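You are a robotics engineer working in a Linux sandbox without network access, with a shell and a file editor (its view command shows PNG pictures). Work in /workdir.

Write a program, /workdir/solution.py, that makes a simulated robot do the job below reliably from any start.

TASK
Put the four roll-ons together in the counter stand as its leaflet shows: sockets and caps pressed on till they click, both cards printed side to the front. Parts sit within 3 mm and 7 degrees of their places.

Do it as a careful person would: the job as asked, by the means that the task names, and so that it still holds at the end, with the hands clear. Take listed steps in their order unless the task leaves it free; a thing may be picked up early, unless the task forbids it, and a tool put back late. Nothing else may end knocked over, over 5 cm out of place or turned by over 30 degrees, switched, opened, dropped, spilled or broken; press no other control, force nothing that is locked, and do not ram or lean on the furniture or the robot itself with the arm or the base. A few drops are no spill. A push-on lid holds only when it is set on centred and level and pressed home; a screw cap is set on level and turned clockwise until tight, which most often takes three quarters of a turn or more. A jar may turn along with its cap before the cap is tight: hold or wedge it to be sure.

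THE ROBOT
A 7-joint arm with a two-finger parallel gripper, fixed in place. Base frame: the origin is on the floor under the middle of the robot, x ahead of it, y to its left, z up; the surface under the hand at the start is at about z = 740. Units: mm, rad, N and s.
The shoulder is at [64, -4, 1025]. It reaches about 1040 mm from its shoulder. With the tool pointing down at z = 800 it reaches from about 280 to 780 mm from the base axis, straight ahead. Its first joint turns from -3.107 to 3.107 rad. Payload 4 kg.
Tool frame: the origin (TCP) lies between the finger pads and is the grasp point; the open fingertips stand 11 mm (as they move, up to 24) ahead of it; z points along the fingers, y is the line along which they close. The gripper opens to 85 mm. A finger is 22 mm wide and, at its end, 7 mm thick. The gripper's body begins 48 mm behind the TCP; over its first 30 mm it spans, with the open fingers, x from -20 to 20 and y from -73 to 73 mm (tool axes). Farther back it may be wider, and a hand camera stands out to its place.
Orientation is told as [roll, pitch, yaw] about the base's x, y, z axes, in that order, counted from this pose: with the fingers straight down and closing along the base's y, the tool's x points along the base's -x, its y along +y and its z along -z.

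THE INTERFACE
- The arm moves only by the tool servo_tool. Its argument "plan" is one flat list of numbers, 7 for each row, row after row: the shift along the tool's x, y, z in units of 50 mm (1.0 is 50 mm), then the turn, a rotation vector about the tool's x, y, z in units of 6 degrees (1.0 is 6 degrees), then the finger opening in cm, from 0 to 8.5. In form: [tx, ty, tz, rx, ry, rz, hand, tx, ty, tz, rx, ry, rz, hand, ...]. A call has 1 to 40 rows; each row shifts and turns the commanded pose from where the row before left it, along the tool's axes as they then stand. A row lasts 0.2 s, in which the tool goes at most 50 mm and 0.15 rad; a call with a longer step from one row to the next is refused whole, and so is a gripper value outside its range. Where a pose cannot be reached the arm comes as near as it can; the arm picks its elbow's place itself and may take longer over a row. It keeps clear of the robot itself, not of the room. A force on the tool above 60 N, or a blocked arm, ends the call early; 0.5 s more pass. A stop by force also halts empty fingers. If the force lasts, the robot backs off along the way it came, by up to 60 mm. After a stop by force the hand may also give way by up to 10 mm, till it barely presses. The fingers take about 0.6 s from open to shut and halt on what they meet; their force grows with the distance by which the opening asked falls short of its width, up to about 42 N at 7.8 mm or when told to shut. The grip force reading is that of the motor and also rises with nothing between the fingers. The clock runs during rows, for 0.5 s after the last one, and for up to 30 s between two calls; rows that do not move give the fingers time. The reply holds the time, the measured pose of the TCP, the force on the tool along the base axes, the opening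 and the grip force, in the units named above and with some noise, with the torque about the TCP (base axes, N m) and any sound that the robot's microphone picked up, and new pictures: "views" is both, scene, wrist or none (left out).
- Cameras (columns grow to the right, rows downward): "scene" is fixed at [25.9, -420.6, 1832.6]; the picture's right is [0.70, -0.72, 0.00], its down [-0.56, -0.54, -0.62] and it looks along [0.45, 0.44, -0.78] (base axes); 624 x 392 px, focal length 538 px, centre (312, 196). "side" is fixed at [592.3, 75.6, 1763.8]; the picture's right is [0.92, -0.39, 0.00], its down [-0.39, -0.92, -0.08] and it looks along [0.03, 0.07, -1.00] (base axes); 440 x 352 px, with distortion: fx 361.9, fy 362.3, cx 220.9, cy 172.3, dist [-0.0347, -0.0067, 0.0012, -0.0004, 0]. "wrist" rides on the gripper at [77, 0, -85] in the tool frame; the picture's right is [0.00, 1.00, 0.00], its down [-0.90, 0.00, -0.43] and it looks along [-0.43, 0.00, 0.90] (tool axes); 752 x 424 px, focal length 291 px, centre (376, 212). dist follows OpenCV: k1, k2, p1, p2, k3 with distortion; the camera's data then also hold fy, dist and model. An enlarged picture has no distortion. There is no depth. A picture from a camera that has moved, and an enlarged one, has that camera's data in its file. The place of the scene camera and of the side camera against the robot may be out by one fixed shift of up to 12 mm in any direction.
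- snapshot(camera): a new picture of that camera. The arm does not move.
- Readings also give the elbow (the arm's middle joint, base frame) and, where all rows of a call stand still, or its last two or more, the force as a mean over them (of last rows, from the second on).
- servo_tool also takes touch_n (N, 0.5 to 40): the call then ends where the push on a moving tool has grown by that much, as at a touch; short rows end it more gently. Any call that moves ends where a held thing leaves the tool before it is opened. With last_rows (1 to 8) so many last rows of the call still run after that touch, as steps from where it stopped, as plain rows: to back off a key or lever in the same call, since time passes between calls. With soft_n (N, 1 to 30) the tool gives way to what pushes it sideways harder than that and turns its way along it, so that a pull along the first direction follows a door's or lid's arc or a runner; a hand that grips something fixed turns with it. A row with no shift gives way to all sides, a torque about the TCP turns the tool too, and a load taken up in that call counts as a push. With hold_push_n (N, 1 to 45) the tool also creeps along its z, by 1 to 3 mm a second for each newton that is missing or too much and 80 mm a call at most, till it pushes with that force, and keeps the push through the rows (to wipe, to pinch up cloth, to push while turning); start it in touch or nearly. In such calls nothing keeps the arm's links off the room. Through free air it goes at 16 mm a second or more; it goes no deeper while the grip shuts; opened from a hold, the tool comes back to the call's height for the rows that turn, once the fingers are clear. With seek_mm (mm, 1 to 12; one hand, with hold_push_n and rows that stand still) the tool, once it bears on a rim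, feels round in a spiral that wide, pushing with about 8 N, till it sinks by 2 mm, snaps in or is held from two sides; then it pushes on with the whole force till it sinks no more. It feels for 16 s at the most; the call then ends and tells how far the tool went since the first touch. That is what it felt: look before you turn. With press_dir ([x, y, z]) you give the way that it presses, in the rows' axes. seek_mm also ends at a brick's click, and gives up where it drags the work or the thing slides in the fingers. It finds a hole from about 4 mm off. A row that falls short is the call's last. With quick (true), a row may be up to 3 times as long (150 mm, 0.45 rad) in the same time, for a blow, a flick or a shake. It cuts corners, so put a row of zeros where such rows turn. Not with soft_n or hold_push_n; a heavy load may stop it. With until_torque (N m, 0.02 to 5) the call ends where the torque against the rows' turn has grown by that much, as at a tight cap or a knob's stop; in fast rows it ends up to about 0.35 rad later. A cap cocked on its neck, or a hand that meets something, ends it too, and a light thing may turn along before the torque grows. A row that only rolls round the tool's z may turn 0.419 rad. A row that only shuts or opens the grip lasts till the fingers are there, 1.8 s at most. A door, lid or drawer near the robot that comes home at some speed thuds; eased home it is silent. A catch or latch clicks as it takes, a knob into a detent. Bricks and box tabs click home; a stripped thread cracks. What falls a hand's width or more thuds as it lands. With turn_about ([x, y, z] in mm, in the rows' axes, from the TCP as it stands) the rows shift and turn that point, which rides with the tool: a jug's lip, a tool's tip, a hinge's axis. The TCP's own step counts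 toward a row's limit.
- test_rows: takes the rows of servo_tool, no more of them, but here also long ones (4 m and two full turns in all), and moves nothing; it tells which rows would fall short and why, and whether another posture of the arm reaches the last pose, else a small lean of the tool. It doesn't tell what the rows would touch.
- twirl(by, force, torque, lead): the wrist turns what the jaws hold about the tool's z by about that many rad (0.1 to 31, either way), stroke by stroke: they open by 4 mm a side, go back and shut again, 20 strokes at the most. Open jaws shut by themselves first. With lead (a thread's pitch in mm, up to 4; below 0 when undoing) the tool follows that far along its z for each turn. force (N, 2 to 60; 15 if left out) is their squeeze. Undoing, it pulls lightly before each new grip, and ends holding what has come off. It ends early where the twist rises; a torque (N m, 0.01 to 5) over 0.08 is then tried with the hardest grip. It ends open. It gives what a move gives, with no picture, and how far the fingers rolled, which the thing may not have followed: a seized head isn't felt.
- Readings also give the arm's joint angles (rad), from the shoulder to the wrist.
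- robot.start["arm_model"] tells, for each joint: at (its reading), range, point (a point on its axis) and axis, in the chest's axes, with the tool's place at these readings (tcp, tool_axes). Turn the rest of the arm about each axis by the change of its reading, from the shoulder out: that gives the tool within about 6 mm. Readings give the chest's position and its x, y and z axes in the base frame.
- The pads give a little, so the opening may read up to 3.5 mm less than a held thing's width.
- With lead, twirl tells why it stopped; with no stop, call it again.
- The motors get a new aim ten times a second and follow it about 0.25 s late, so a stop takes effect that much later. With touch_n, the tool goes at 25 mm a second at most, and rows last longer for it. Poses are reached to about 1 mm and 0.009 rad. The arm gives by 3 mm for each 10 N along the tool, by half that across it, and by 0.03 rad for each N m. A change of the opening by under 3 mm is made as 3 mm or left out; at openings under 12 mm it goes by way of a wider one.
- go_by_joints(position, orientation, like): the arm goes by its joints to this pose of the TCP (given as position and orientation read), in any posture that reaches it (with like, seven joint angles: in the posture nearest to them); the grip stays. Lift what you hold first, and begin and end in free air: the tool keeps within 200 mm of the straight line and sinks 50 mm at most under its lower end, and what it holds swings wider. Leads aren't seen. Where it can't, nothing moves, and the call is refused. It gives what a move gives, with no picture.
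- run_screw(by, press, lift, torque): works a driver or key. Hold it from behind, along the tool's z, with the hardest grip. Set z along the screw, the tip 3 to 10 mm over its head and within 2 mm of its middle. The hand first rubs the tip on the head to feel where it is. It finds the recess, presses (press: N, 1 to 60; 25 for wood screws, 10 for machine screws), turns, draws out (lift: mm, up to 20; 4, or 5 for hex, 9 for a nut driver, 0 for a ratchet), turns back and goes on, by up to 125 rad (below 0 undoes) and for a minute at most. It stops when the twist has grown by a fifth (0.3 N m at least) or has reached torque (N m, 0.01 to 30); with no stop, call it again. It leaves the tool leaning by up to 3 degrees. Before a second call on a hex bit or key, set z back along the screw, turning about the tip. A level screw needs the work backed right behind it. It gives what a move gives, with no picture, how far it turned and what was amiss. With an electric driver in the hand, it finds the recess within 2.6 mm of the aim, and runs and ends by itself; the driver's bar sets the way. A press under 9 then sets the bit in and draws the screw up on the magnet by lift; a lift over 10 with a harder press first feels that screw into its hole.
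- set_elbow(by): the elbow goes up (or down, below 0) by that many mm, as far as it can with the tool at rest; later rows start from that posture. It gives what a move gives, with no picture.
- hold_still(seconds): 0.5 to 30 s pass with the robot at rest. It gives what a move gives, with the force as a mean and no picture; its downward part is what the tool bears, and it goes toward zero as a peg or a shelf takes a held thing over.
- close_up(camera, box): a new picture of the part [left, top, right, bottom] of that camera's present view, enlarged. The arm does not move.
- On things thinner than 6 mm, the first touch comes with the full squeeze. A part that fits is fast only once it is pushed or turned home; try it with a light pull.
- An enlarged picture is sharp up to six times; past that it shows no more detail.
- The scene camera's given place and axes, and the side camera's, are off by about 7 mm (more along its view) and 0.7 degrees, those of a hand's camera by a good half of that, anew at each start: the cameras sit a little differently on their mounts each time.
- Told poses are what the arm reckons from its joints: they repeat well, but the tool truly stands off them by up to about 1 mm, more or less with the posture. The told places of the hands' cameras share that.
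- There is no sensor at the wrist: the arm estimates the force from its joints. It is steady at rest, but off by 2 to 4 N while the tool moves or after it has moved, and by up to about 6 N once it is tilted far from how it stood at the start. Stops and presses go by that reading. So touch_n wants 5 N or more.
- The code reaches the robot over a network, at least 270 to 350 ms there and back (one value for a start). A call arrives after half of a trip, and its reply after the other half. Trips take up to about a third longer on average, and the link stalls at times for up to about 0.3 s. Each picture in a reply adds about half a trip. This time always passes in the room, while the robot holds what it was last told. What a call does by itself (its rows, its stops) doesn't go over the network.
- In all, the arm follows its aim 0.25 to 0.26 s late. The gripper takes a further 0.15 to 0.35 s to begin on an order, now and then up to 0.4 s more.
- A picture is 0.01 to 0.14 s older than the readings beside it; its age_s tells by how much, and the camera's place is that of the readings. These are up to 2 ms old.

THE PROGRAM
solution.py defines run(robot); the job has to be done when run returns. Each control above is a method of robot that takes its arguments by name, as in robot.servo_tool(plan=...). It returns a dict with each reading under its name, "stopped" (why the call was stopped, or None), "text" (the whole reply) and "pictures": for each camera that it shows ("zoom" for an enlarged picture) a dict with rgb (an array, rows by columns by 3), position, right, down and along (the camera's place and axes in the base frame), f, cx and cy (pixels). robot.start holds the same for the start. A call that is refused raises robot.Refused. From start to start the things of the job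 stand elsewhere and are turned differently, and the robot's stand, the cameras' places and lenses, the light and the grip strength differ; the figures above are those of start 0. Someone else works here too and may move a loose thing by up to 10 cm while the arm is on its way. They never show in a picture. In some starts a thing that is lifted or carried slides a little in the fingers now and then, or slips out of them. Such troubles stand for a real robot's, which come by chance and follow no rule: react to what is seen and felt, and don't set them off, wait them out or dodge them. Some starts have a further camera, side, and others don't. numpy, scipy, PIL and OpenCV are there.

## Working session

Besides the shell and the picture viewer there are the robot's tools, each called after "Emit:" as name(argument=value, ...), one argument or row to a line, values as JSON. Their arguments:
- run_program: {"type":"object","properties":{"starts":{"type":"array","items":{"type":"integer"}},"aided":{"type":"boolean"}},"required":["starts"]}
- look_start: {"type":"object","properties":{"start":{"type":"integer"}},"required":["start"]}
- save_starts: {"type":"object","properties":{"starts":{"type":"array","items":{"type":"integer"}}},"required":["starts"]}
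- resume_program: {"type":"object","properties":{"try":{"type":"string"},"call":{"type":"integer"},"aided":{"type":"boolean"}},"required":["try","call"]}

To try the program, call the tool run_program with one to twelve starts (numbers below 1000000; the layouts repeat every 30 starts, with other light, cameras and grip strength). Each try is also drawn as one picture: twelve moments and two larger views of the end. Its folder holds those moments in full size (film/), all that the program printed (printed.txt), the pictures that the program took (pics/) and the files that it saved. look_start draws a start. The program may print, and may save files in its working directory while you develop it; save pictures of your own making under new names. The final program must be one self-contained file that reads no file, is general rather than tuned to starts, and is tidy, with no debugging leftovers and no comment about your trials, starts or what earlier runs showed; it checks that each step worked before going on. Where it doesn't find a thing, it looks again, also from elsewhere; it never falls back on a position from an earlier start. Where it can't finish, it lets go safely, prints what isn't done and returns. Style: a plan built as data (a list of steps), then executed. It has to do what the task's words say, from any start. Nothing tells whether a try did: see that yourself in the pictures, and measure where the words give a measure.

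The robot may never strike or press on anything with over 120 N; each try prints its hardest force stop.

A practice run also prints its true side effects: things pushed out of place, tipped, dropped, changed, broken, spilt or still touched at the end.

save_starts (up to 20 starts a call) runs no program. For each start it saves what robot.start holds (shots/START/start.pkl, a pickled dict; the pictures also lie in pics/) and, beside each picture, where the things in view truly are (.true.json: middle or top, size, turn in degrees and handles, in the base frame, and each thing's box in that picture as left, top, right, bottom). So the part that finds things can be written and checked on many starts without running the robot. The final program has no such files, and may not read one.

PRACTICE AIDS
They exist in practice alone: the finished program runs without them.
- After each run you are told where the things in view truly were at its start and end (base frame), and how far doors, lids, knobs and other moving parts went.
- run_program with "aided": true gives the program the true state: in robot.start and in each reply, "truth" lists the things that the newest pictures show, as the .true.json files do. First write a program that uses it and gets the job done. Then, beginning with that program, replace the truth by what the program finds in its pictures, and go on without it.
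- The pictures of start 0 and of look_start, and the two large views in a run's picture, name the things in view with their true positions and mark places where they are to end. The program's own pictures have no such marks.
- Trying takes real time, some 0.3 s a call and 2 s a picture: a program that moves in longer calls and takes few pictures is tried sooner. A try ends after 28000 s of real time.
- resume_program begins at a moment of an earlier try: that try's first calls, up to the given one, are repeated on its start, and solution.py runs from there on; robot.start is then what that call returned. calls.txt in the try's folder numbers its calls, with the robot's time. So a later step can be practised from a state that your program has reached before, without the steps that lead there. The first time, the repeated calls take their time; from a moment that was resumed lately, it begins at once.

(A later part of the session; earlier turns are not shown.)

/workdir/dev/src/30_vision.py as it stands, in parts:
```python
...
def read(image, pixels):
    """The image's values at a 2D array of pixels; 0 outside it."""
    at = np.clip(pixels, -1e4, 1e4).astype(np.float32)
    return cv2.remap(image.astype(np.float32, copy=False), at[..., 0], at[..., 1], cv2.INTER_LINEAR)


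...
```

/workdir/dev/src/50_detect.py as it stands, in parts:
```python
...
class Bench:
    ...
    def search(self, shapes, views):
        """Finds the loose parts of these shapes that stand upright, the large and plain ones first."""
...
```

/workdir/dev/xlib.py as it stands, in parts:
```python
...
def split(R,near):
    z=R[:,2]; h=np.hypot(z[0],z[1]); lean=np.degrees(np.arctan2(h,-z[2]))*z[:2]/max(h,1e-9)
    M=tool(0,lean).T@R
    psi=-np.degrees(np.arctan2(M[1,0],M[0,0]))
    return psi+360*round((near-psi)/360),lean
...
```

```bash
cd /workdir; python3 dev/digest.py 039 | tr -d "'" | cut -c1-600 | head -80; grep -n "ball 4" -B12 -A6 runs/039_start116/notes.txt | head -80
```

```text
039_start112 real 1131 cpu 179 press {26: 4, 20: 4} gaps {headercard: [0.4], ticket: [0.3]} tops {headercard: [-0.1, -0.5, 0.7, 0.1], ticket: [-5.5, -5.9, 0.8, 1.0]}
    30:lookinground travel 45.6; 44:plate found 0.04; 51:plate found 0.03; 53:plate TROUBLE the plate is not where it was; 162:bottle4 found 0.0; 228:socket3 {stopped: stopped in row 4: the held thing left the tool; the commanded pose is now the measured one}; 250:socket1 {stopped: stopped in row 1: the held thing left the tool; the commanded pose is now the measured one}
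039_start113 real 973 cpu 124 press {26: 4, 20: 4} gaps {headercard: [-0.7], ticket: [-0.4]} tops {headercard: [0.3, 0.1, 0.7, 0.5], ticket: [0.6, 0.8]}
    
039_start114 real 959 cpu 111 press {26: 4, 20: 2} gaps {headercard: [0.5], ticket: [-0.1]} tops {headercard: [0.0, -0.4, 0.7, 0.3], ticket: [0.9, 0.9]}
    109:bottle4 found 0.57
039_start115 real 972 cpu 133 press {26: 4, 20: 3} gaps {headercard: [7.1], ticket#1: [0.0]} tops {headercard: [0.4, 0.2, 0.7, 0.3], ticket#1: [0.5, 0.5]}
    141:socket2 {stopped: stopped in row 4: the held thing left the tool; the commanded pose is now the measured one}; 420:ticket {stopped: stopped in row 6: the held thing left the tool; the commanded pose is now the measured one}; 420:ticket TROUBLE the ticket did not come up (stopped in row 6: the held thing left the tool; the commanded pose is now the measured one)
039_start116 real 1297 cpu 284 press {26: 4} gaps {} tops {}
    28:lookinground travel 36.5; 261:ball4 {stopped: stopped in row 13: the held thing left the tool; the commanded pose is now the measured one}; 261:ball4 TROUBLE the hand did not get where it was sent (stopped in row 13: the held thing left the tool; the commanded pose is now the measured one); 263:ball4#1 {heard: thud}; 347:ball4#1 TROUBLE no such part is in sight; 428:ball4#2 TROUBLE no such part is in sight; 513:ball4#3 TROUBLE no such part is in sight; 597:ball4#4 TROUBLE no such part is in sight; 680:ball4#5 TROUBLE no such part is in sight
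039_start117 real 1077 cpu 147 press {26: 4, 20: 3} gaps {headercard: [0.8], ticket: [-0.2]} tops {headercard: [0.4, 0.2, 0.8, 0.1], ticket: [-0.2, 0.2]}
    324:cap1 {heard: thud, stopped: stopped in row 10: the held thing left the tool; the commanded pose is now the m; 324:cap1 TROUBLE the hand did not get where it was sent (stopped in row 10: the held thing left the tool; the commanded pose is now the measured one); 384:cap4 choose 40.6
039_start118 real 914 cpu 108 press {26: 4, 20: 3} gaps {headercard: [0.6], ticket: [-0.5]} tops {headercard: [0.1, 0.2, 0.4, 0.1], ticket: [0.5, 0.6]}
    147:socket2 {stopped: stopped in row 4: the held thing left the tool; the commanded pose is now the measured one}
039_start119 real 1013 cpu 146 press {26: 4, 20: 2} gaps {headercard: [-0.1], ticket: [-0.4]} tops {headercard: [-0.5, -1.0, 0.8, 0.3], ticket: [1.0, 1.1]}
    91:bottle1 found 0.05; 98:bottle1 found 0.03; 101:bottle1 TROUBLE the bottle is not where it was
126- 235 gap 6.9 [0.1 0.1]
127- 238 seated 0.68 177 [ 0.4 -0.2  0.4] [ 0.  0. -0.]
128- 238 ball light 1 1.32
129- 238 ==== ball 1 0
130- 238 choose 0.7 [ 793.8 -185.3  739.9] [-330.     8.7    5. ] 25 0
131- 239 travel 0.9 4 [ 791.9 -186.4  804. ] [-330.     8.7    5. ]
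132- 242 found 1.0 156 [-0.6 -0.1  0.3]
133- 245 travel 0.3 3 [628.8 -16.2 883.4] [-312.7    6.6    7.5]
134- 247 stand 0.94 207 [0.7 0.1]
135- 249 gap 7.2 [0.5 0.3]
136- 252 seated 0.69 175 [-0.5 -0.   0.7] [ 0.  0. -0.]
137- 252 ball light 1 1.37
138: 252 ==== ball 4 0
139- 252 choose 13.0 [731.7  84.7 740. ] [-120.   15.   26.] 25 0
140- 253 travel 29.1 5 [727.8  78.  804.9] [-120.   15.   26.]
141- 257 found 1.0 156 [-0.3 -0.2  0.2]
142- 260 travel 21.6 5 [622.6 138.7 885.7] [-103.1    6.9   29.2]
143- 261    !! 565.6 [623.1, 138.1, 885.9] 0.0 {'stopped': 'stopped in row 13: the held thing left the tool; the commanded pose is now the measured one'}
144- 261 TROUBLE the hand did not get where it was sent (stopped in row 13: the held thing left the tool; the commanded pose is now the measured one)
145: 261 ==== ball 4 1
146- 263    !! 568.8 [622.7, 137.7, 930.6] 0.0 {'heard': 'thud'}
147- 263 travel 0.0 5 [ 550.   40. 1060.] [-180.    20.6   -0. ]
148- 292 follow 0.9 2767 [-0.7 -0.1]
149- 292 stock 6 [488.5 994.8 774.8] [('ca', 447, -59), ('ca', 461, -227), ('ca', 622, -227), ('ca', 687, -175), ('he', 634, 431), ('ti', 501, 424)]
150- 292    stray ball 0.37 [ 784.  -136.   753.8]
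151- 292    stray ball 0.37 [772.  192.  779.8]
--
191- 340        0.18 234 -0.5 [784.1 270.1 749.6] [0.0, 0.0, 1.0]
192- 340        0.13 234 -0.7 [782.9 268.3 751.9] [0.0, 0.0, 1.0]
193- 340        0.13 234 -0.7 [787.3 259.3 782.9] [0.0, 0.0, 1.0]
194- 340        0.12 234 -0.7 [786.8 267.3 773.9] [0.0, 0.0, 1.0]
195- 341 travel 0.0 5 [620.8  -8.5 955. ] [-165.4   20.     5.2]
196- 343 travel 0.0 5 [544.9 281.8 955. ] [-165.4   20.     5.2]
197- 345 travel 0.0 5 [484.8 111.  949.4] [-165.4   29.4    7.7]
198- 347        0.33 141 0.1 [626.1 148.  830.4] [0.0, 0.0, 1.0]
199- 347        0.0 0 -0.0 [623.8 147.3 794.3] [0.0, 0.0, 1.0]
200- 347        0.71 28 1.0 [620.3 140.8 785.7] [0.0, 0.0, 1.0]
201- 347        0.48 44 0.5 [631.5 140.6 791.9] [0.0, 0.0, 1.0]
202- 347 TROUBLE no such part is in sight
203: 347 ==== ball 4 2
204- 348 travel 0.0 3 [ 550.   40. 1060.] [-180.    20.6   -0. ]
205- 378 follow 0.87 2568 [ 0.  -0.1]
206- 378 stock 6 [489.3 994.  845.2] [('ca', 447, -59), ('ca', 461, -227), ('ca', 622, -227), ('ca', 687, -175), ('he', 634, 431), ('ti', 501, 424)]
207- 378    stray ball 0.38 [ 784.  -136.   751.8]
208- 378    stray ball 0.35 [772.  188.  779.8]
209- 378    stray ball 0.32 [ 228.  -136.   785.8]
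--
247- 421        0.18 234 -0.5 [784.4 269.9 749.8] [0.0, 0.0, 1.0]
248- 421        0.16 234 -0.5 [784.4 269.9 749.8] [0.0, 0.0, 1.0]
249- 421        0.12 234 -0.7 [785.1 257.8 771. ] [0.0, 0.0, 1.0]
250- 421        0.1 234 -0.8 [817.3 257.5 772.5] [0.0, 0.0, 1.0]
251- 422 travel 0.0 5 [620.7  -8.5 955. ] [-165.4   20.     5.2]
252- 424 travel 0.0 5 [544.9 281.7 955. ] [-165.4   20.     5.2]
253- 426 travel 0.0 5 [484.7 111.  949.4] [-165.4   29.4    7.7]
254- 428        0.36 142 0.2 [626.  148.  830.5] [0.0, 0.0, 1.0]
255- 428        0.0 0 -0.0 [623.8 147.3 794.3] [0.0, 0.0, 1.0]
256- 428        0.75 28 1.0 [620.2 140.8 786.6] [0.0, 0.0, 1.0]
257- 428        0.49 45 0.5 [631.5 140.5 792.3] [0.0, 0.0, 1.0]
258- 428 TROUBLE no such part is in sight
259: 428 ==== ball 4 3
260- 429 travel 0.0 3 [ 550.   40. 1060.] [-180.    20.6   -0. ]
261- 458 follow 0.89 2966 [-0.   0.1]
262- 458 stock 6 [489.9 994.6 815.9] [('ca', 447, -59), ('ca', 461, -227), ('ca', 622, -227), ('ca', 687, -175), ('he', 634, 431), ('ti', 501, 424)]
263- 458    stray ball 0.37 [ 784.  -136.   751.8]
264- 458    stray ball 0.35 [ 620.  -128.   751.8]
265- 458    stray ball 0.35 [772.  188.  779.8]
--
304- 506        0.04 234 -1.0 [230.8 302.  831.8] [0.0, 0.0, 1.0]
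305- 506        0.02 234 -1.1 [237.2 302.  779.5] [0.0, 0.0, 1.0]
306- 506        0.08 234 -0.9 [218.4 318.9 832.2] [0.0, 0.0, 1.0]
307- 506        0.07 234 -0.9 [239.6 299.8 823.2] [0.0, 0.0, 1.0]
308- 507 travel 0.0 5 [620.8  -8.5 955. ] [-165.4   20.     5.2]
309- 509 travel 0.0 5 [545.  281.7 955. ] [-165.4   20.     5.2]
310- 511 travel 0.0 5 [484.8 111.  949.4] [-165.4   29.4    7.7]
311- 513        0.33 139 0.1 [626.2 147.9 830.2] [0.0, 0.0, 1.0]
312- 513        0.0 0 -0.0 [623.8 147.3 794.3] [0.0, 0.0, 1.0]
313- 513        0.62 26 0.7 [620.1 141.4 784.3] [0.0, 0.0, 1.0]
314- 513        0.48 44 0.5 [631.7 140.7 791.1] [0.0, 0.0, 1.0]
315- 513 TROUBLE no such part is in sight
316: 513 ==== ball 4 4
```

View /workdir/runs/039_start116/film.png

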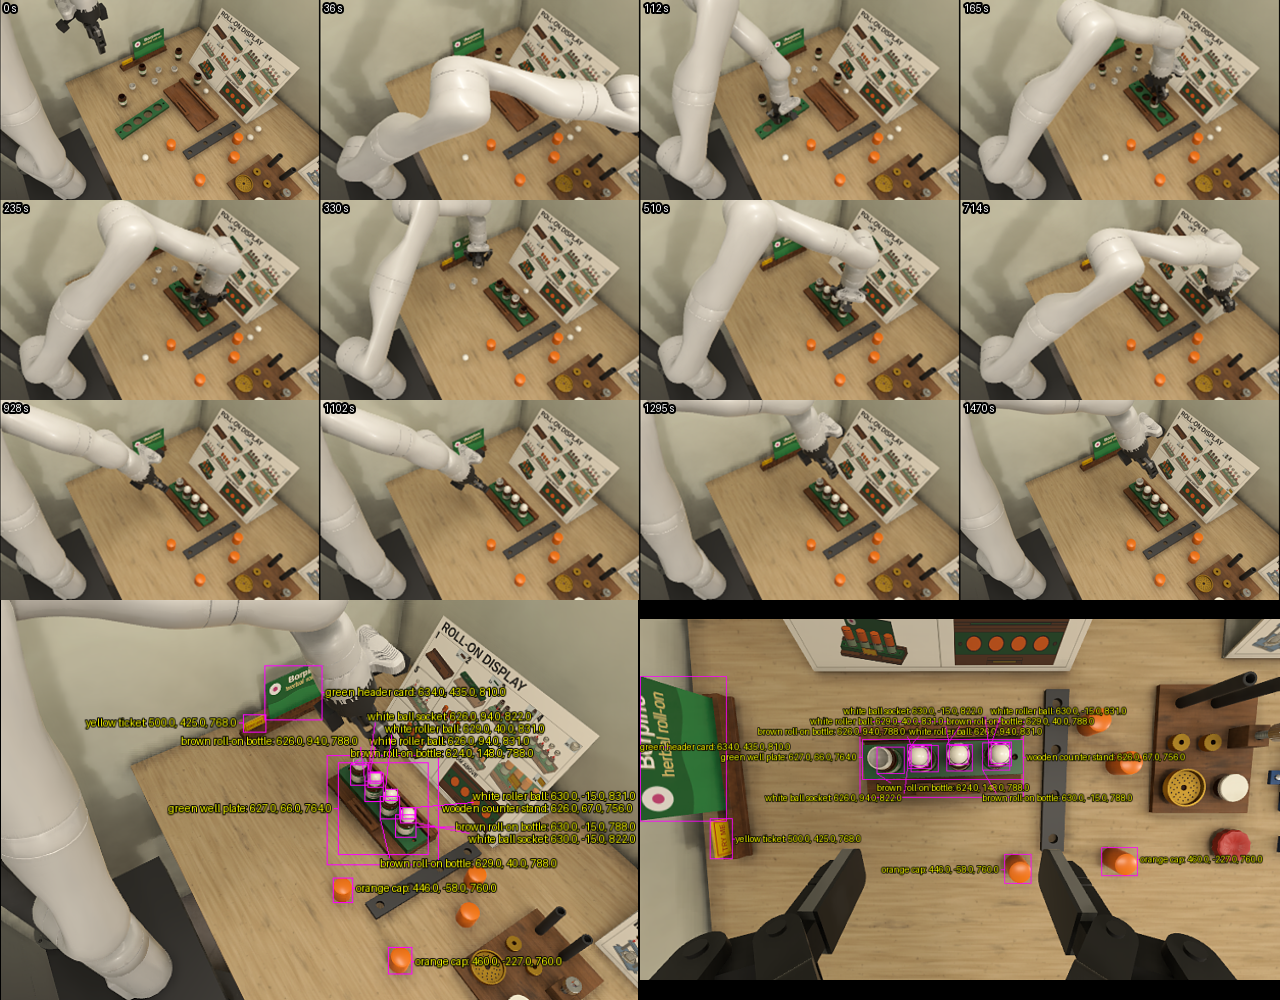

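```bash
cd /workdir; ls runs | sed 's/_start.*//' | uniq -c | tr '\n' ' '; echo; grep -H "TROUBLE.*left the tool\|TROUBLE.*not in the fingers" runs/0{16,17,18,19,20,22,24,25,26,27,30,31,32,34,37,39}_*/notes.txt 2>/dev/null | cut -c1-150
```

```text
      1 003       1 004       1 005      10 006       1 007       1 008       1 009       1 010       1 011       1 012       1 013       1 014       1 015       6 016       8 017       1 018       4 019       6 020       4 021       4 022       4 023       1 024       1 025       4 026       4 027       1 028       1 029       8 030       8 031       8 032       1 033       8 034       8 035       6 036      12 037       6 038       8 039 
runs/016_start3/notes.txt:  50 TROUBLE the hand did not get where it was sent (stopped in row 7: the held thing left the tool; the commanded pose is n
runs/016_start6/notes.txt: 173 TROUBLE the hand did not get where it was sent (stopped in row 6: the held thing left the tool; the commanded pose is n
runs/020_start9/notes.txt:  52 TROUBLE the plate is not in the fingers
runs/026_start19/notes.txt: 282 TROUBLE the hand did not get where it was sent (stopped in row 7: the held thing left the tool; the commanded pose is 
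runs/031_start45/notes.txt: 153 TROUBLE the hand did not get where it was sent (stopped in row 4: the held thing left the tool; the commanded pose is 
runs/031_start47/notes.txt: 199 TROUBLE the hand did not get where it was sent (stopped in row 5: the held thing left the tool; the commanded pose is 
runs/031_start47/notes.txt: 404 TROUBLE the hand did not get where it was sent (stopped in row 10: the held thing left the tool; the commanded pose is
runs/031_start47/notes.txt: 452 TROUBLE the hand did not get where it was sent (stopped in row 6: the held thing left the tool; the commanded pose is 
runs/032_start60/notes.txt: 484 TROUBLE the ticket did not come up (stopped in row 6: the held thing left the tool; the commanded pose is now the meas
runs/032_start62/notes.txt: 175 TROUBLE the socket is not in the fingers
runs/032_start65/notes.txt:  48 TROUBLE the hand did not get where it was sent (stopped in row 10: the held thing left the tool; the commanded pose is
runs/032_start65/notes.txt: 110 TROUBLE the hand did not get where it was sent (stopped in row 9: the held thing left the tool; the commanded pose is 
runs/032_start66/notes.txt:  47 TROUBLE the hand did not get where it was sent (stopped in row 9: the held thing left the tool; the commanded pose is 
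runs/034_start70/notes.txt: 331 TROUBLE the hand did not get where it was sent (stopped in row 6: the held thing left the tool; the commanded pose is 
runs/034_start70/notes.txt: 514 TROUBLE the ticket did not come up (stopped in row 6: the held thing left the tool; the commanded pose is now the meas
runs/034_start92/notes.txt:  96 TROUBLE the bottle did not come up (stopped in row 8: the held thing left the tool; the commanded pose is now the meas
runs/034_start97/notes.txt:  97 TROUBLE the bottle did not come up (stopped in row 7: the held thing left the tool; the commanded pose is now the meas
runs/037_start110/notes.txt:  96 TROUBLE the bottle did not come up (stopped in row 8: the held thing left the tool; the commanded pose is now the mea
runs/037_start110/notes.txt: 407 TROUBLE the hand did not get where it was sent (stopped in row 7: the held thing left the tool; the commanded pose is
runs/037_start110/notes.txt: 608 TROUBLE the ticket did not come up (stopped in row 5: the held thing left the tool; the commanded pose is now the mea
runs/039_start115/notes.txt: 420 TROUBLE the ticket did not come up (stopped in row 6: the held thing left the tool; the commanded pose is now the mea
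runs/039_start116/notes.txt: 261 TROUBLE the hand did not get where it was sent (stopped in row 13: the held thing left the tool; the commanded pose i
runs/039_start117/notes.txt: 324 TROUBLE the hand did not get where it was sent (stopped in row 10: the held thing left the tool; the commanded pose i
```

```bash
cd /workdir/dev; sed -n 335,540p src/70_job.py; cat src/65_plan.py
```

```text
            if length(off) < 3.5 and (holds_ball(found.pose, views) if shape is BALL else found.share > 0.5):
                thing.pose = seat @ frame(off * [1, 1, 0])
                return
            if self.arm.clicked():
                return
        del bench.built[step.name]
        raise self.lost(thing, 'is not in its seat')

    def check_card(self, step):
        """Measures a card in its slot and enters it as built; returns how far its top leans to the back.

        Seen edge on from near by it only shows its lean. One that rests on a corner counts as loose again.
        """
        bench, shape, seat = self.bench, step.shape, self.seat_of(step)
        card = bench.built[step.name] = Thing(shape, seat)
        for views in self.looks(card):
            whole, cocked = len(views) > 1, HANDLING[shape].depth / (2 * shape.half)
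            starts = [seat @ frame(turn=lean / shape.height * X) @ frame(abs(skew) * shape.half * Z, skew * Y)
                      for lean in (0, 5, -5) for skew in ((0, cocked, -cocked) if whole else (0,))]
            spread, reaches = (1.5 + 4 * whole, 0.5, 1.5, 0.1, 0.03 * whole, 0.01), (8, 5) * whole + (3, 1.5, 0.8, 0.6)
            found = max((fit(shape, s, views, spread, reaches, bench.blockers(card)) for s in starts), key=merit)
            off = inverse(seat) @ found.pose
            top = apply(off, shape.height * Z)[1]
            note('slotted', round(found.share, 2), found.seen, off[:3, 3], np.degrees(turn_of(off)), 'top', round(top, 1))
            if found.share > 0.5 and (whole or abs(top) > UPRIGHT):
                card.pose = found.pose
                if whole and off[2, 3] > 2 and abs(off[2, 0]) > cocked / 3:
                    bench.loose.append(bench.built.pop(step.name))
                    raise Trouble(f'the {shape.name} rests on a corner')
                return top
        del bench.built[step.name]
        raise self.lost(card, 'is not in its slot')

    def fence(self, step, y, z, opening):
        """The tool's pose with the fingertips on both sides of a card, y and z from its top's place."""
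        lean = frame(turn=1.35 * HANDLING[step.shape].lean * X) @ frame(turn=self.grips[step.shape].pose[:3, :3])
        return self.seat_of(step) @ frame((0, y, step.shape.height + z)) @ lean @ frame(-fingertip(opening) * Z)

    def stand_up(self, step):
        """Guides a card upright between loose fingers, so that it stands free in its slot.

        The ticket is nudged a little past upright; the tall header card is pinched and set right.
        """
        arm, shape = self.arm, step.shape
        depth, past = (10, 0) if shape is HEADER else (4, 1.4)
        middle, top = 0.0, -HANDLING[shape].lean
        for _ in range(10):
            if not self.held:
                top = self.check_card(step)
                if abs(top) < UPRIGHT:
                    return
                middle -= 0.3 * past * np.sign(top)
                arm.open_to(16)
                self.travel(self.fence(step, top, 20, 16))
                arm.move(self.fence(step, top, 8, 16), self.fence(step, top, -depth, 16), step=4, touch_n=6)
                if shape is HEADER:
                    arm.open_to(0)
                    arm.move(self.fence(step, 0, -depth, 0), step=1)
            arm.open_to(6)
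            self.held = None
            y = middle - past * np.sign(top)
            arm.move(self.fence(step, y, -4, 6), step=1, rest=5)
            arm.move(self.fence(step, y, 6, 6), step=1, rest=0)
            arm.move(self.fence(step, y, 20, 6), step=7, rest=4)
        raise Trouble(f'the {shape.name} leans in its slot')

    def fetch(self, step):
        """Takes a part for the step, first of all one that lies on the stand; returns its turn in the seat."""
        bench, shape = self.bench, step.shape
        things = [t for t in bench.loose if t.shape is shape]
        for card in things if shape.flat else ():
            self.inspect_card(card)
        in_the_way = [t for t in things if bench.on_stand(t)]
        things = in_the_way or [t for t in things if t.upright] or things
        for _ in range(4):
            if things and not any(t.upright for t in things):
                things = self.turn_over(things[0])
        things = [t for t in things if t.upright]
        thing, grip, goal = self.choose(things, mounting_grips(shape), partial(self.seatings, step, in_the_way))
        self.take(thing, grip)
        return heading(inverse(self.entry(step, 0, 0)) @ goal)

    def mount(self, step, attempt):
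        """Does one step of the plan."""
        if attempt:
            self.recover(step, attempt)
        else:
            self.arm.heard.clear()
        if step.name not in self.bench.built:
            turn = 0 if self.held else self.fetch(step)
            self.insert(step, turn)
            if not step.shape.flat:
                self.release()
                self.check_seated(step, turn)
        if HANDLING[step.shape].press and not self.arm.clicked():
            self.press(step)
        if step.shape.flat:
            self.stand_up(step)

    # -------- getting over troubles

    def set_down(self, pose):
        """Lowers the held part until it stands on what is under it, and lets go."""
        self.travel(self.tool_for(raised(pose, 30)))
        self.check_grip()
        self.arm.move(self.tool_for(raised(pose, 8)), self.tool_for(raised(pose, -6)), step=4, touch_n=6)
        self.release()

    def restings(self, thing, spots, grip):
        """The tool's poses at which a part so held can be put down: upright, or else lying handily."""
        shape, poses, costs = thing.shape, [], []
        tilts = [(a, (a / 0.17) ** 2) for a in degrees(20, 10)] + [(a, 40) for a in np.radians([-90, -80, 80, 90])]
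        for spot, spin, (tilt, cost) in itertools.product(spots, degrees(180, 30)[1:], tilts):
            pose = frame(turn=spin * Z) @ frame(turn=tilt * grip.pose[:3, 1])
            foot = apply(pose, shape.height / 2 * Z) * [1, 1, 0] + apply(pose, shape.surface)[:, 2].min() * Z
            tool = shifted(pose, spot - foot) @ grip.pose
            if tool[2, 2] < -0.45 and reachable(tool) and reachable(raised(tool, grip.rise)):
                poses.append(tool)
                costs.append(cost + 10 * abs(pose[:3, 2] @ direction(bearing(spot))))
        return list(zip(costs + self.bench.risk(poses, hand_points(grip.opening), [thing]), poses)) if poses else []

    def look_for(self, shape, point):
        """The part of this shape near a point, as a list that is empty if there is none."""
        return self.bench.examine(shape, point, self.look_round(point, 65 if shape.turned else 150))

    def turn_over(self, thing):
        """Stands a fallen part up, or at least lays it so that it can be, and looks for it there."""
        placings = partial(self.restings, thing, self.bench.free_spots(thing))
        _, grip, goal = self.choose([thing], turning_grips(thing), placings)
        self.take(thing, grip)
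        thing.pose, self.astray[thing.shape] = goal, goal[:3, 3]
        self.set_down(goal)
        return self.look_for(thing.shape, thing.middle)

    def free_hand(self):
        """Gets the hand clear, and puts back what it holds unless that is a card."""
        arm = self.arm
        arm.raise_elbow()
        if self.held:
            arm.open_to(0)
            if not self.holding():
                self.astray[self.held.shape], self.held = arm.pose[:3, 3], None
        arm.move(above(arm.aim, 45), step=10)
        if self.held and not self.held.shape.flat:
            self.astray[self.held.shape] = self.held.middle
            self.set_down(self.held.pose)
        self.travel(HOME)

    def find_stray(self, step, views):
        """Looks for a part that got away: in its seat, wherever its paint shows, and at the other free seats."""
        bench, shape = self.bench, step.shape
        near = self.astray.get(shape, bench.middle)
        free = [s for s in make_plan() if s.shape is shape and s.name not in bench.built]
        seats = [partial(self.check_card if shape.flat else self.check_seated, s) for s in free]
        over_seats = [Thing(shape, self.seat_of(s)).middle for s in free]
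        points = [] if shape.flat else bench.strays(shape, views, near) + over_seats
        spots = [partial(self.look_for, shape, point) for point in points]
        first = int(length((near - self.seat_of(step)[:3, 3])[:2]) < 60)
        for look in seats[:first] + spots[:-len(free)] + seats[first:] + spots[-len(free):]:
            if bench.lacks(shape):
                with suppress(Trouble):
                    look()

    def recover(self, step, attempt):
        """Finds out anew where everything is."""
        self.free_hand()
        views = [self.arm.view()] if self.held else self.survey(attempt)
        self.bench.follow_stand(views)
        if not self.held:
            self.bench.take_stock([HEADER, TICKET], views)
            if self.bench.lacks(step.shape):
                self.find_stray(step, views)

    def withdraw(self, attempt):
        """Puts down whatever is still held, at last on what is right under it, and takes the hand away."""
        if self.held and attempt > 1:
            self.arm.move(raised(self.arm.aim, self.bench.level - self.arm.aim[2, 3]), step=5, touch_n=6)
            self.release()
        self.free_hand()
        if self.held:
            self.set_down(frame(self.bench.free_spots()[0], heading(self.held.pose) * Z))
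            self.travel(HOME)


def persist(robot, name, action):
    """Runs action(attempt) until it gets through; tells whether it did."""
    for attempt in range(ATTEMPTS):
        note('====', name, attempt)
        try:
            action(attempt)
            return True
        except (Trouble, robot.Refused) as trouble:
            note('TROUBLE', trouble)
            print(f'{name}: {trouble}')
    return False


def run(robot):
    job, plan = Job(robot), make_plan()
    if persist(robot, 'looking round', job.prepare):
        while plan and persist(robot, plan[0].name, partial(job.mount, plan[0])):
            plan.pop(0)
    persist(robot, 'withdrawing', job.withdraw)
    print('Not done: ' + ', '.join(dict.fromkeys(step.name for step in plan)) if plan else 'All steps are done.')
# ---------------------------------------------------------------- the plan

# width: between the pads; pinch: height of the grip on the part; lowest: height of the fingertips.
Hold = namedtuple('Hold', 'width pinch lowest')

# holds: the best first; depth: how far it goes into its seat; slack: how far above home it may seem to rest;
# press: the forces tried in turn until it clicks; lean: its tilt to the front as it goes in.
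Handling = namedtuple('Handling', 'holds depth slack press lean', defaults=((), 0.0))
HANDLING = {
    PLATE: Handling([Hold(16, 11, 3.5)], depth=12, slack=4.5),
    BOTTLE: Handling([Hold(37, 38, 22), Hold(30, 60, 53.5)], depth=16, slack=7),
    SOCKET: Handling([Hold(30.5, 14, 7)], depth=8, slack=5, press=(26, 33, 40)),
    BALL: Handling([Hold(25, 12.5, 6.5)], depth=14, slack=11),
    CAP: Handling([Hold(36.5, 24, 9)], depth=28, slack=6, press=(20, 28, 36)),
    HEADER: Handling([Hold(3, 113, 99)], depth=16, slack=13),
    TICKET: Handling([Hold(3, 35, 30)], depth=10, slack=5.5, lean=0.17),
}

# The part goes to the place 'at' in the frame of the part named by 'on'.
Step = namedtuple('Step', 'name shape on at')


def make_plan():
    """The leaflet's steps in their order; each row is filled from its middle outward.

    The header card tips easily, so its step comes again at the end as a check.
    """
    wells = (1, 2, 0, 3)
    plan = [Step('plate', PLATE, 'stand', (0, 0, STAND.deck))]
    plan += [Step(f'bottle {n + 1}', BOTTLE, 'plate', (PLATE.wells[n], 0, 0)) for n in wells]
    plan += [Step(f'socket {n + 1}', SOCKET, f'bottle {n + 1}', (0, 0, 56)) for n in wells]
    plan += [Step(f'ball {n + 1}', BALL, f'socket {n + 1}', (0, 0, 6.5)) for n in wells]
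    plan += [Step(f'cap {n + 1}', CAP, f'ball {n + 1}', (0, 0, -10.5)) for n in wells]
    header = Step('header card', HEADER, 'stand', (0, 45, STAND.deck))
    return plan + [header, Step('ticket', TICKET, 'stand', (0, -46, STAND.deck)), header]


# ---------------------------------------------------------------- grips and routes

class Grip(namedtuple('Grip', 'cost pose width opening rise tip')):
    """A way to hold a part.

    pose: the tool in the part's frame; opening: of the fingers as they come; rise: how far
    they back off to be clear of it; tip: by how much a card is tipped about its foot as they shut.
    """

    def on(self, thing):
        return thing.pose @ frame(turn=self.tip * X) @ self.pose


def pinching(width, height, spin, pitch, aside, inside):
    """The tool with its fingertips that far past a point on the part's axis."""
    return tool_frame(height * Z, spin) @ frame(turn=pitch * Y) @ frame((aside, 0, inside - fingertip(width)))


def turns(shape):
    """The turns about its own z that leave a part looking the same."""
    return np.radians(np.arange(0, 360, 15) if shape.turned else (0, 180) if shape is PLATE else (0,))


@lru_cache(None)
def mounting_grips(shape):
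    """The grips that leave a part's foot free for its seat. The plate is taken by the web between two wells."""
    spins = (0, np.pi) if shape.flat else turns(shape) + np.pi / 2 * (shape is PLATE)
    pitches = degrees(60, 15)[4:] if shape.flat else degrees(75, 5) if shape.turned else degrees(15, 15)
    grips = []
    for (rank, hold), spin, pitch in itertools.product(enumerate(HANDLING[shape].holds), spins, pitches):
        aside = 7 * np.sin(pitch)
        inside = (hold.pinch - hold.lowest - (11 - abs(aside)) * abs(np.sin(pitch))) / np.cos(pitch)
        pose = pinching(hold.width, hold.pinch, spin, pitch, aside + 25 * (shape is HEADER and pitch == 0), inside)
        if inside > 2 and Thing(shape, np.eye(4)).distance(apply(pose, HAND_BODY)).min() > 5:
            for tip in degrees(21 * shape.flat, 3):
                play = (28 if shape is PLATE else 11 if tip else 16) + 2 * shape.height * abs(np.sin(tip))
                cost = min((pitch / 0.26) ** 2, abs(pitch) / 0.13) + (tip / 0.1) ** 2 + 6 * rank
                rise = max(shape.height - hold.lowest + 12, 32)
                grips.append(Grip(cost, pose, hold.width, round(hold.width + play), rise, tip))
    return [grip for grip in grips if grip.opening < 80]


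def turning_grips(thing):
    """The grips across a round part that lies or stands on its head."""
    width, height = HANDLING[thing.shape].holds[0].width, thing.shape.height
    for spin, pitch in itertools.product(turns(thing.shape), degrees(180, 7.5)):
        _, slope, down = (thing.pose @ pinching(width, 0, spin, pitch, 0, 0))[2, :3]
        if down < -0.45 and abs(slope) < 0.6:
            for share, inside in itertools.product((0.4, 0.55, 0.7), (3, 7)):
                yield Grip(40 * slope ** 2 + 10 * abs(share - 0.55) + (7 - inside) / 2,
                           pinching(width, share * height, spin, pitch, 0, inside), width, round(width + 16), 50, 0)


def way_in(shape):
    """A part's poses in its seat's frame from just above it to home, each with the force that counts as a touch.

    The header card has hardly any play: one corner goes in first, slides to the slot's end, and the other follows.
    """
    depth = HANDLING[shape].depth
    if shape is not HEADER:
        return [(frame((depth + 5) * Z), 15), (frame(-4 * Z), 6)]
    corner = [(7, depth + 6, 0.09, 15), (7, 6, 0.09, 6), (-3, 6, 0.09, 15), (-3, 6, 0, 15), (0, -4, 0, 6)]
    return [(frame((x - shape.half, 0, z), -skew * Y) @ frame(shape.half * X), force) for x, z, skew, force in corner]


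def above(tool, by):
    """The tool moved as nearly upward as the faces of its pads allow."""
    return shifted(tool, by * unit(Z - tool[2, 1] * tool[:3, 1]))


def routes(start, goal):
    """Ways from start to goal as (effort, poses): higher or lower, and more or less round about at either end."""
    asides = [(far / 90, far * way) for far in (80, 170) for way in direction(degrees(180, 45)[1:])]
    detours = [(0, 0 * X, 0 * X)]
    detours += [(effort, a * first, a * last) for effort, a in asides for first, last in ((1, 0), (0, 1), (1, 1))]
    for rise, (effort, first, last) in itertools.product((0, 25, 50, 90, 140, 200), detours):
        z = max(start[2, 3], goal[2, 3]) + rise
        a, b = (above(pose, z - pose[2, 3]) for pose in (start, goal))
        yield rise / 50 + effort, [*filter(reachable, (a, shifted(a, first), shifted(b, last), b)), goal]


def vantages(target):
    """Poses of the tool from which its camera looks at a point, as (the camera's place, pose)."""
    out = direction(bearing(target))
    for height, back, aside in itertools.product((230, 330), (0, 120, -90, 230), (-150, 150, 0, -75, 75)):
        eye = target - back * out + aside * np.cross(Z, out) + height * Z
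        tools = [tool_frame((0, 0, 0), bearing(target) - np.pi, (lean + np.arctan2(back, height)) * out)
                 for lean in (0.36, 0.2, 0.05)]
        poses = [shifted(tool, eye - apply(tool, CAMERA_IN_TOOL[:3, 3])) for tool in tools]
        yield from [(eye, pose) for pose in poses if reachable(pose)][:1]
```

```bash
cd /workdir; python3 - <<'P'
import glob,re,pickle,numpy as np
for f in sorted(glob.glob('runs/0*/notes.txt')):
    r=f.split('/')[1]
    if int(r[:3]) not in (16,17,19,20,22,26,27,30,31,32,34,37,39): continue
    step=None
    L=open(f).read().split('\n')
    last_choose=None
    for i,l in enumerate(L):
        if '====' in l: step=l.split('====')[1].strip()
        if ' choose ' in l: last_choose=l
        if 'TROUBLE' in l and ('left the tool' in l or 'not in the fingers' in l):
            m=re.search(r'\[([^\]]*)\]',last_choose); p=np.array(m.group(1).split(),float)
            q=None
            for k in range(i-1,max(i-4,0),-1):
                if '!!' in L[k]:
                    m=re.search(r'\[([^\]]*)\]',L[k]); q=np.array(m.group(1).split(','),float); break
            print(r,step,p,q,None if q is None else (round(np.linalg.norm((q-p)[:2])),round(q[2]-p[2])))
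P
```

```text
016_start3 bottle 2 [406.8 144.4 740. ] [509.2  47.4 839.3] (141, 99)
016_start6 socket 1 [644.1 363.5 740.3] [645.3 350.  897.6] (14, 157)
020_start9 plate 0 [500.1  78.3 738.9] [612.6  70.7 798.4] (113, 60)
026_start19 socket 3 0 [493.2 159.4 741. ] [506.6 142.7 872.2] (21, 131)
031_start45 socket 3 0 [654.5 166.9 741.5] [655.2 167.1 864.8] (1, 123)
031_start47 socket 4 0 [716.9 253.4 740. ] [714.8 255.3 884.3] (3, 144)
031_start47 cap 4 0 [428.9  -3.1 740. ] [512.2  32.2 890.4] (90, 150)
031_start47 cap 4 1 [404.1  79.  781.5] [397.5 104.7 821.5] (27, 40)
032_start60 ticket 0 [544.1 457.9 747. ] [544.  458.3 834.3] (0, 87)
032_start62 socket 1 0 [505.8 220.3 739.7] None None
032_start65 plate 0 [369.    8.4 739.9] [466.7  -6.7 865.7] (99, 126)
032_start65 bottle 2 0 [454.1 269.  739.9] [518.1 139.4 839.7] (145, 100)
032_start66 plate 0 [511.6 203.6 740.4] [648.2 171.4 816.7] (140, 76)
034_start70 cap 1 0 [ 593.8 -257.5  740. ] [ 595.3 -243.1  889.5] (14, 150)
034_start70 ticket 0 [482.7 323.5 748.3] [483.  325.5 834.5] (2, 86)
034_start92 bottle 1 0 [719.3 123.9 741. ] [719.3 123.8 842.7] (0, 102)
034_start97 bottle 1 0 [703.2 102.3 740.4] [702.6 102.5 842.1] (1, 102)
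037_start110 bottle 1 0 [538.3 311.8 740.7] [538.  312.3 841.9] (1, 101)
037_start110 ball 4 0 [ 893.5 -268.2  740.3] [ 879.  -264.8  911.1] (15, 171)
037_start110 ticket 0 [518.5 383.4 748.7] [519.3 375.6 835.1] (8, 86)
039_start115 ticket 0 [605.1 420.5 747.4] [604.8 417.  833.4] (4, 86)
039_start116 ball 4 0 [731.7  84.7 740. ] [623.1 138.1 885.9] (121, 146)
039_start117 cap 1 0 [ 423.5 -138.8  740. ] [493.3 -89.9 889.6] (85, 150)
```

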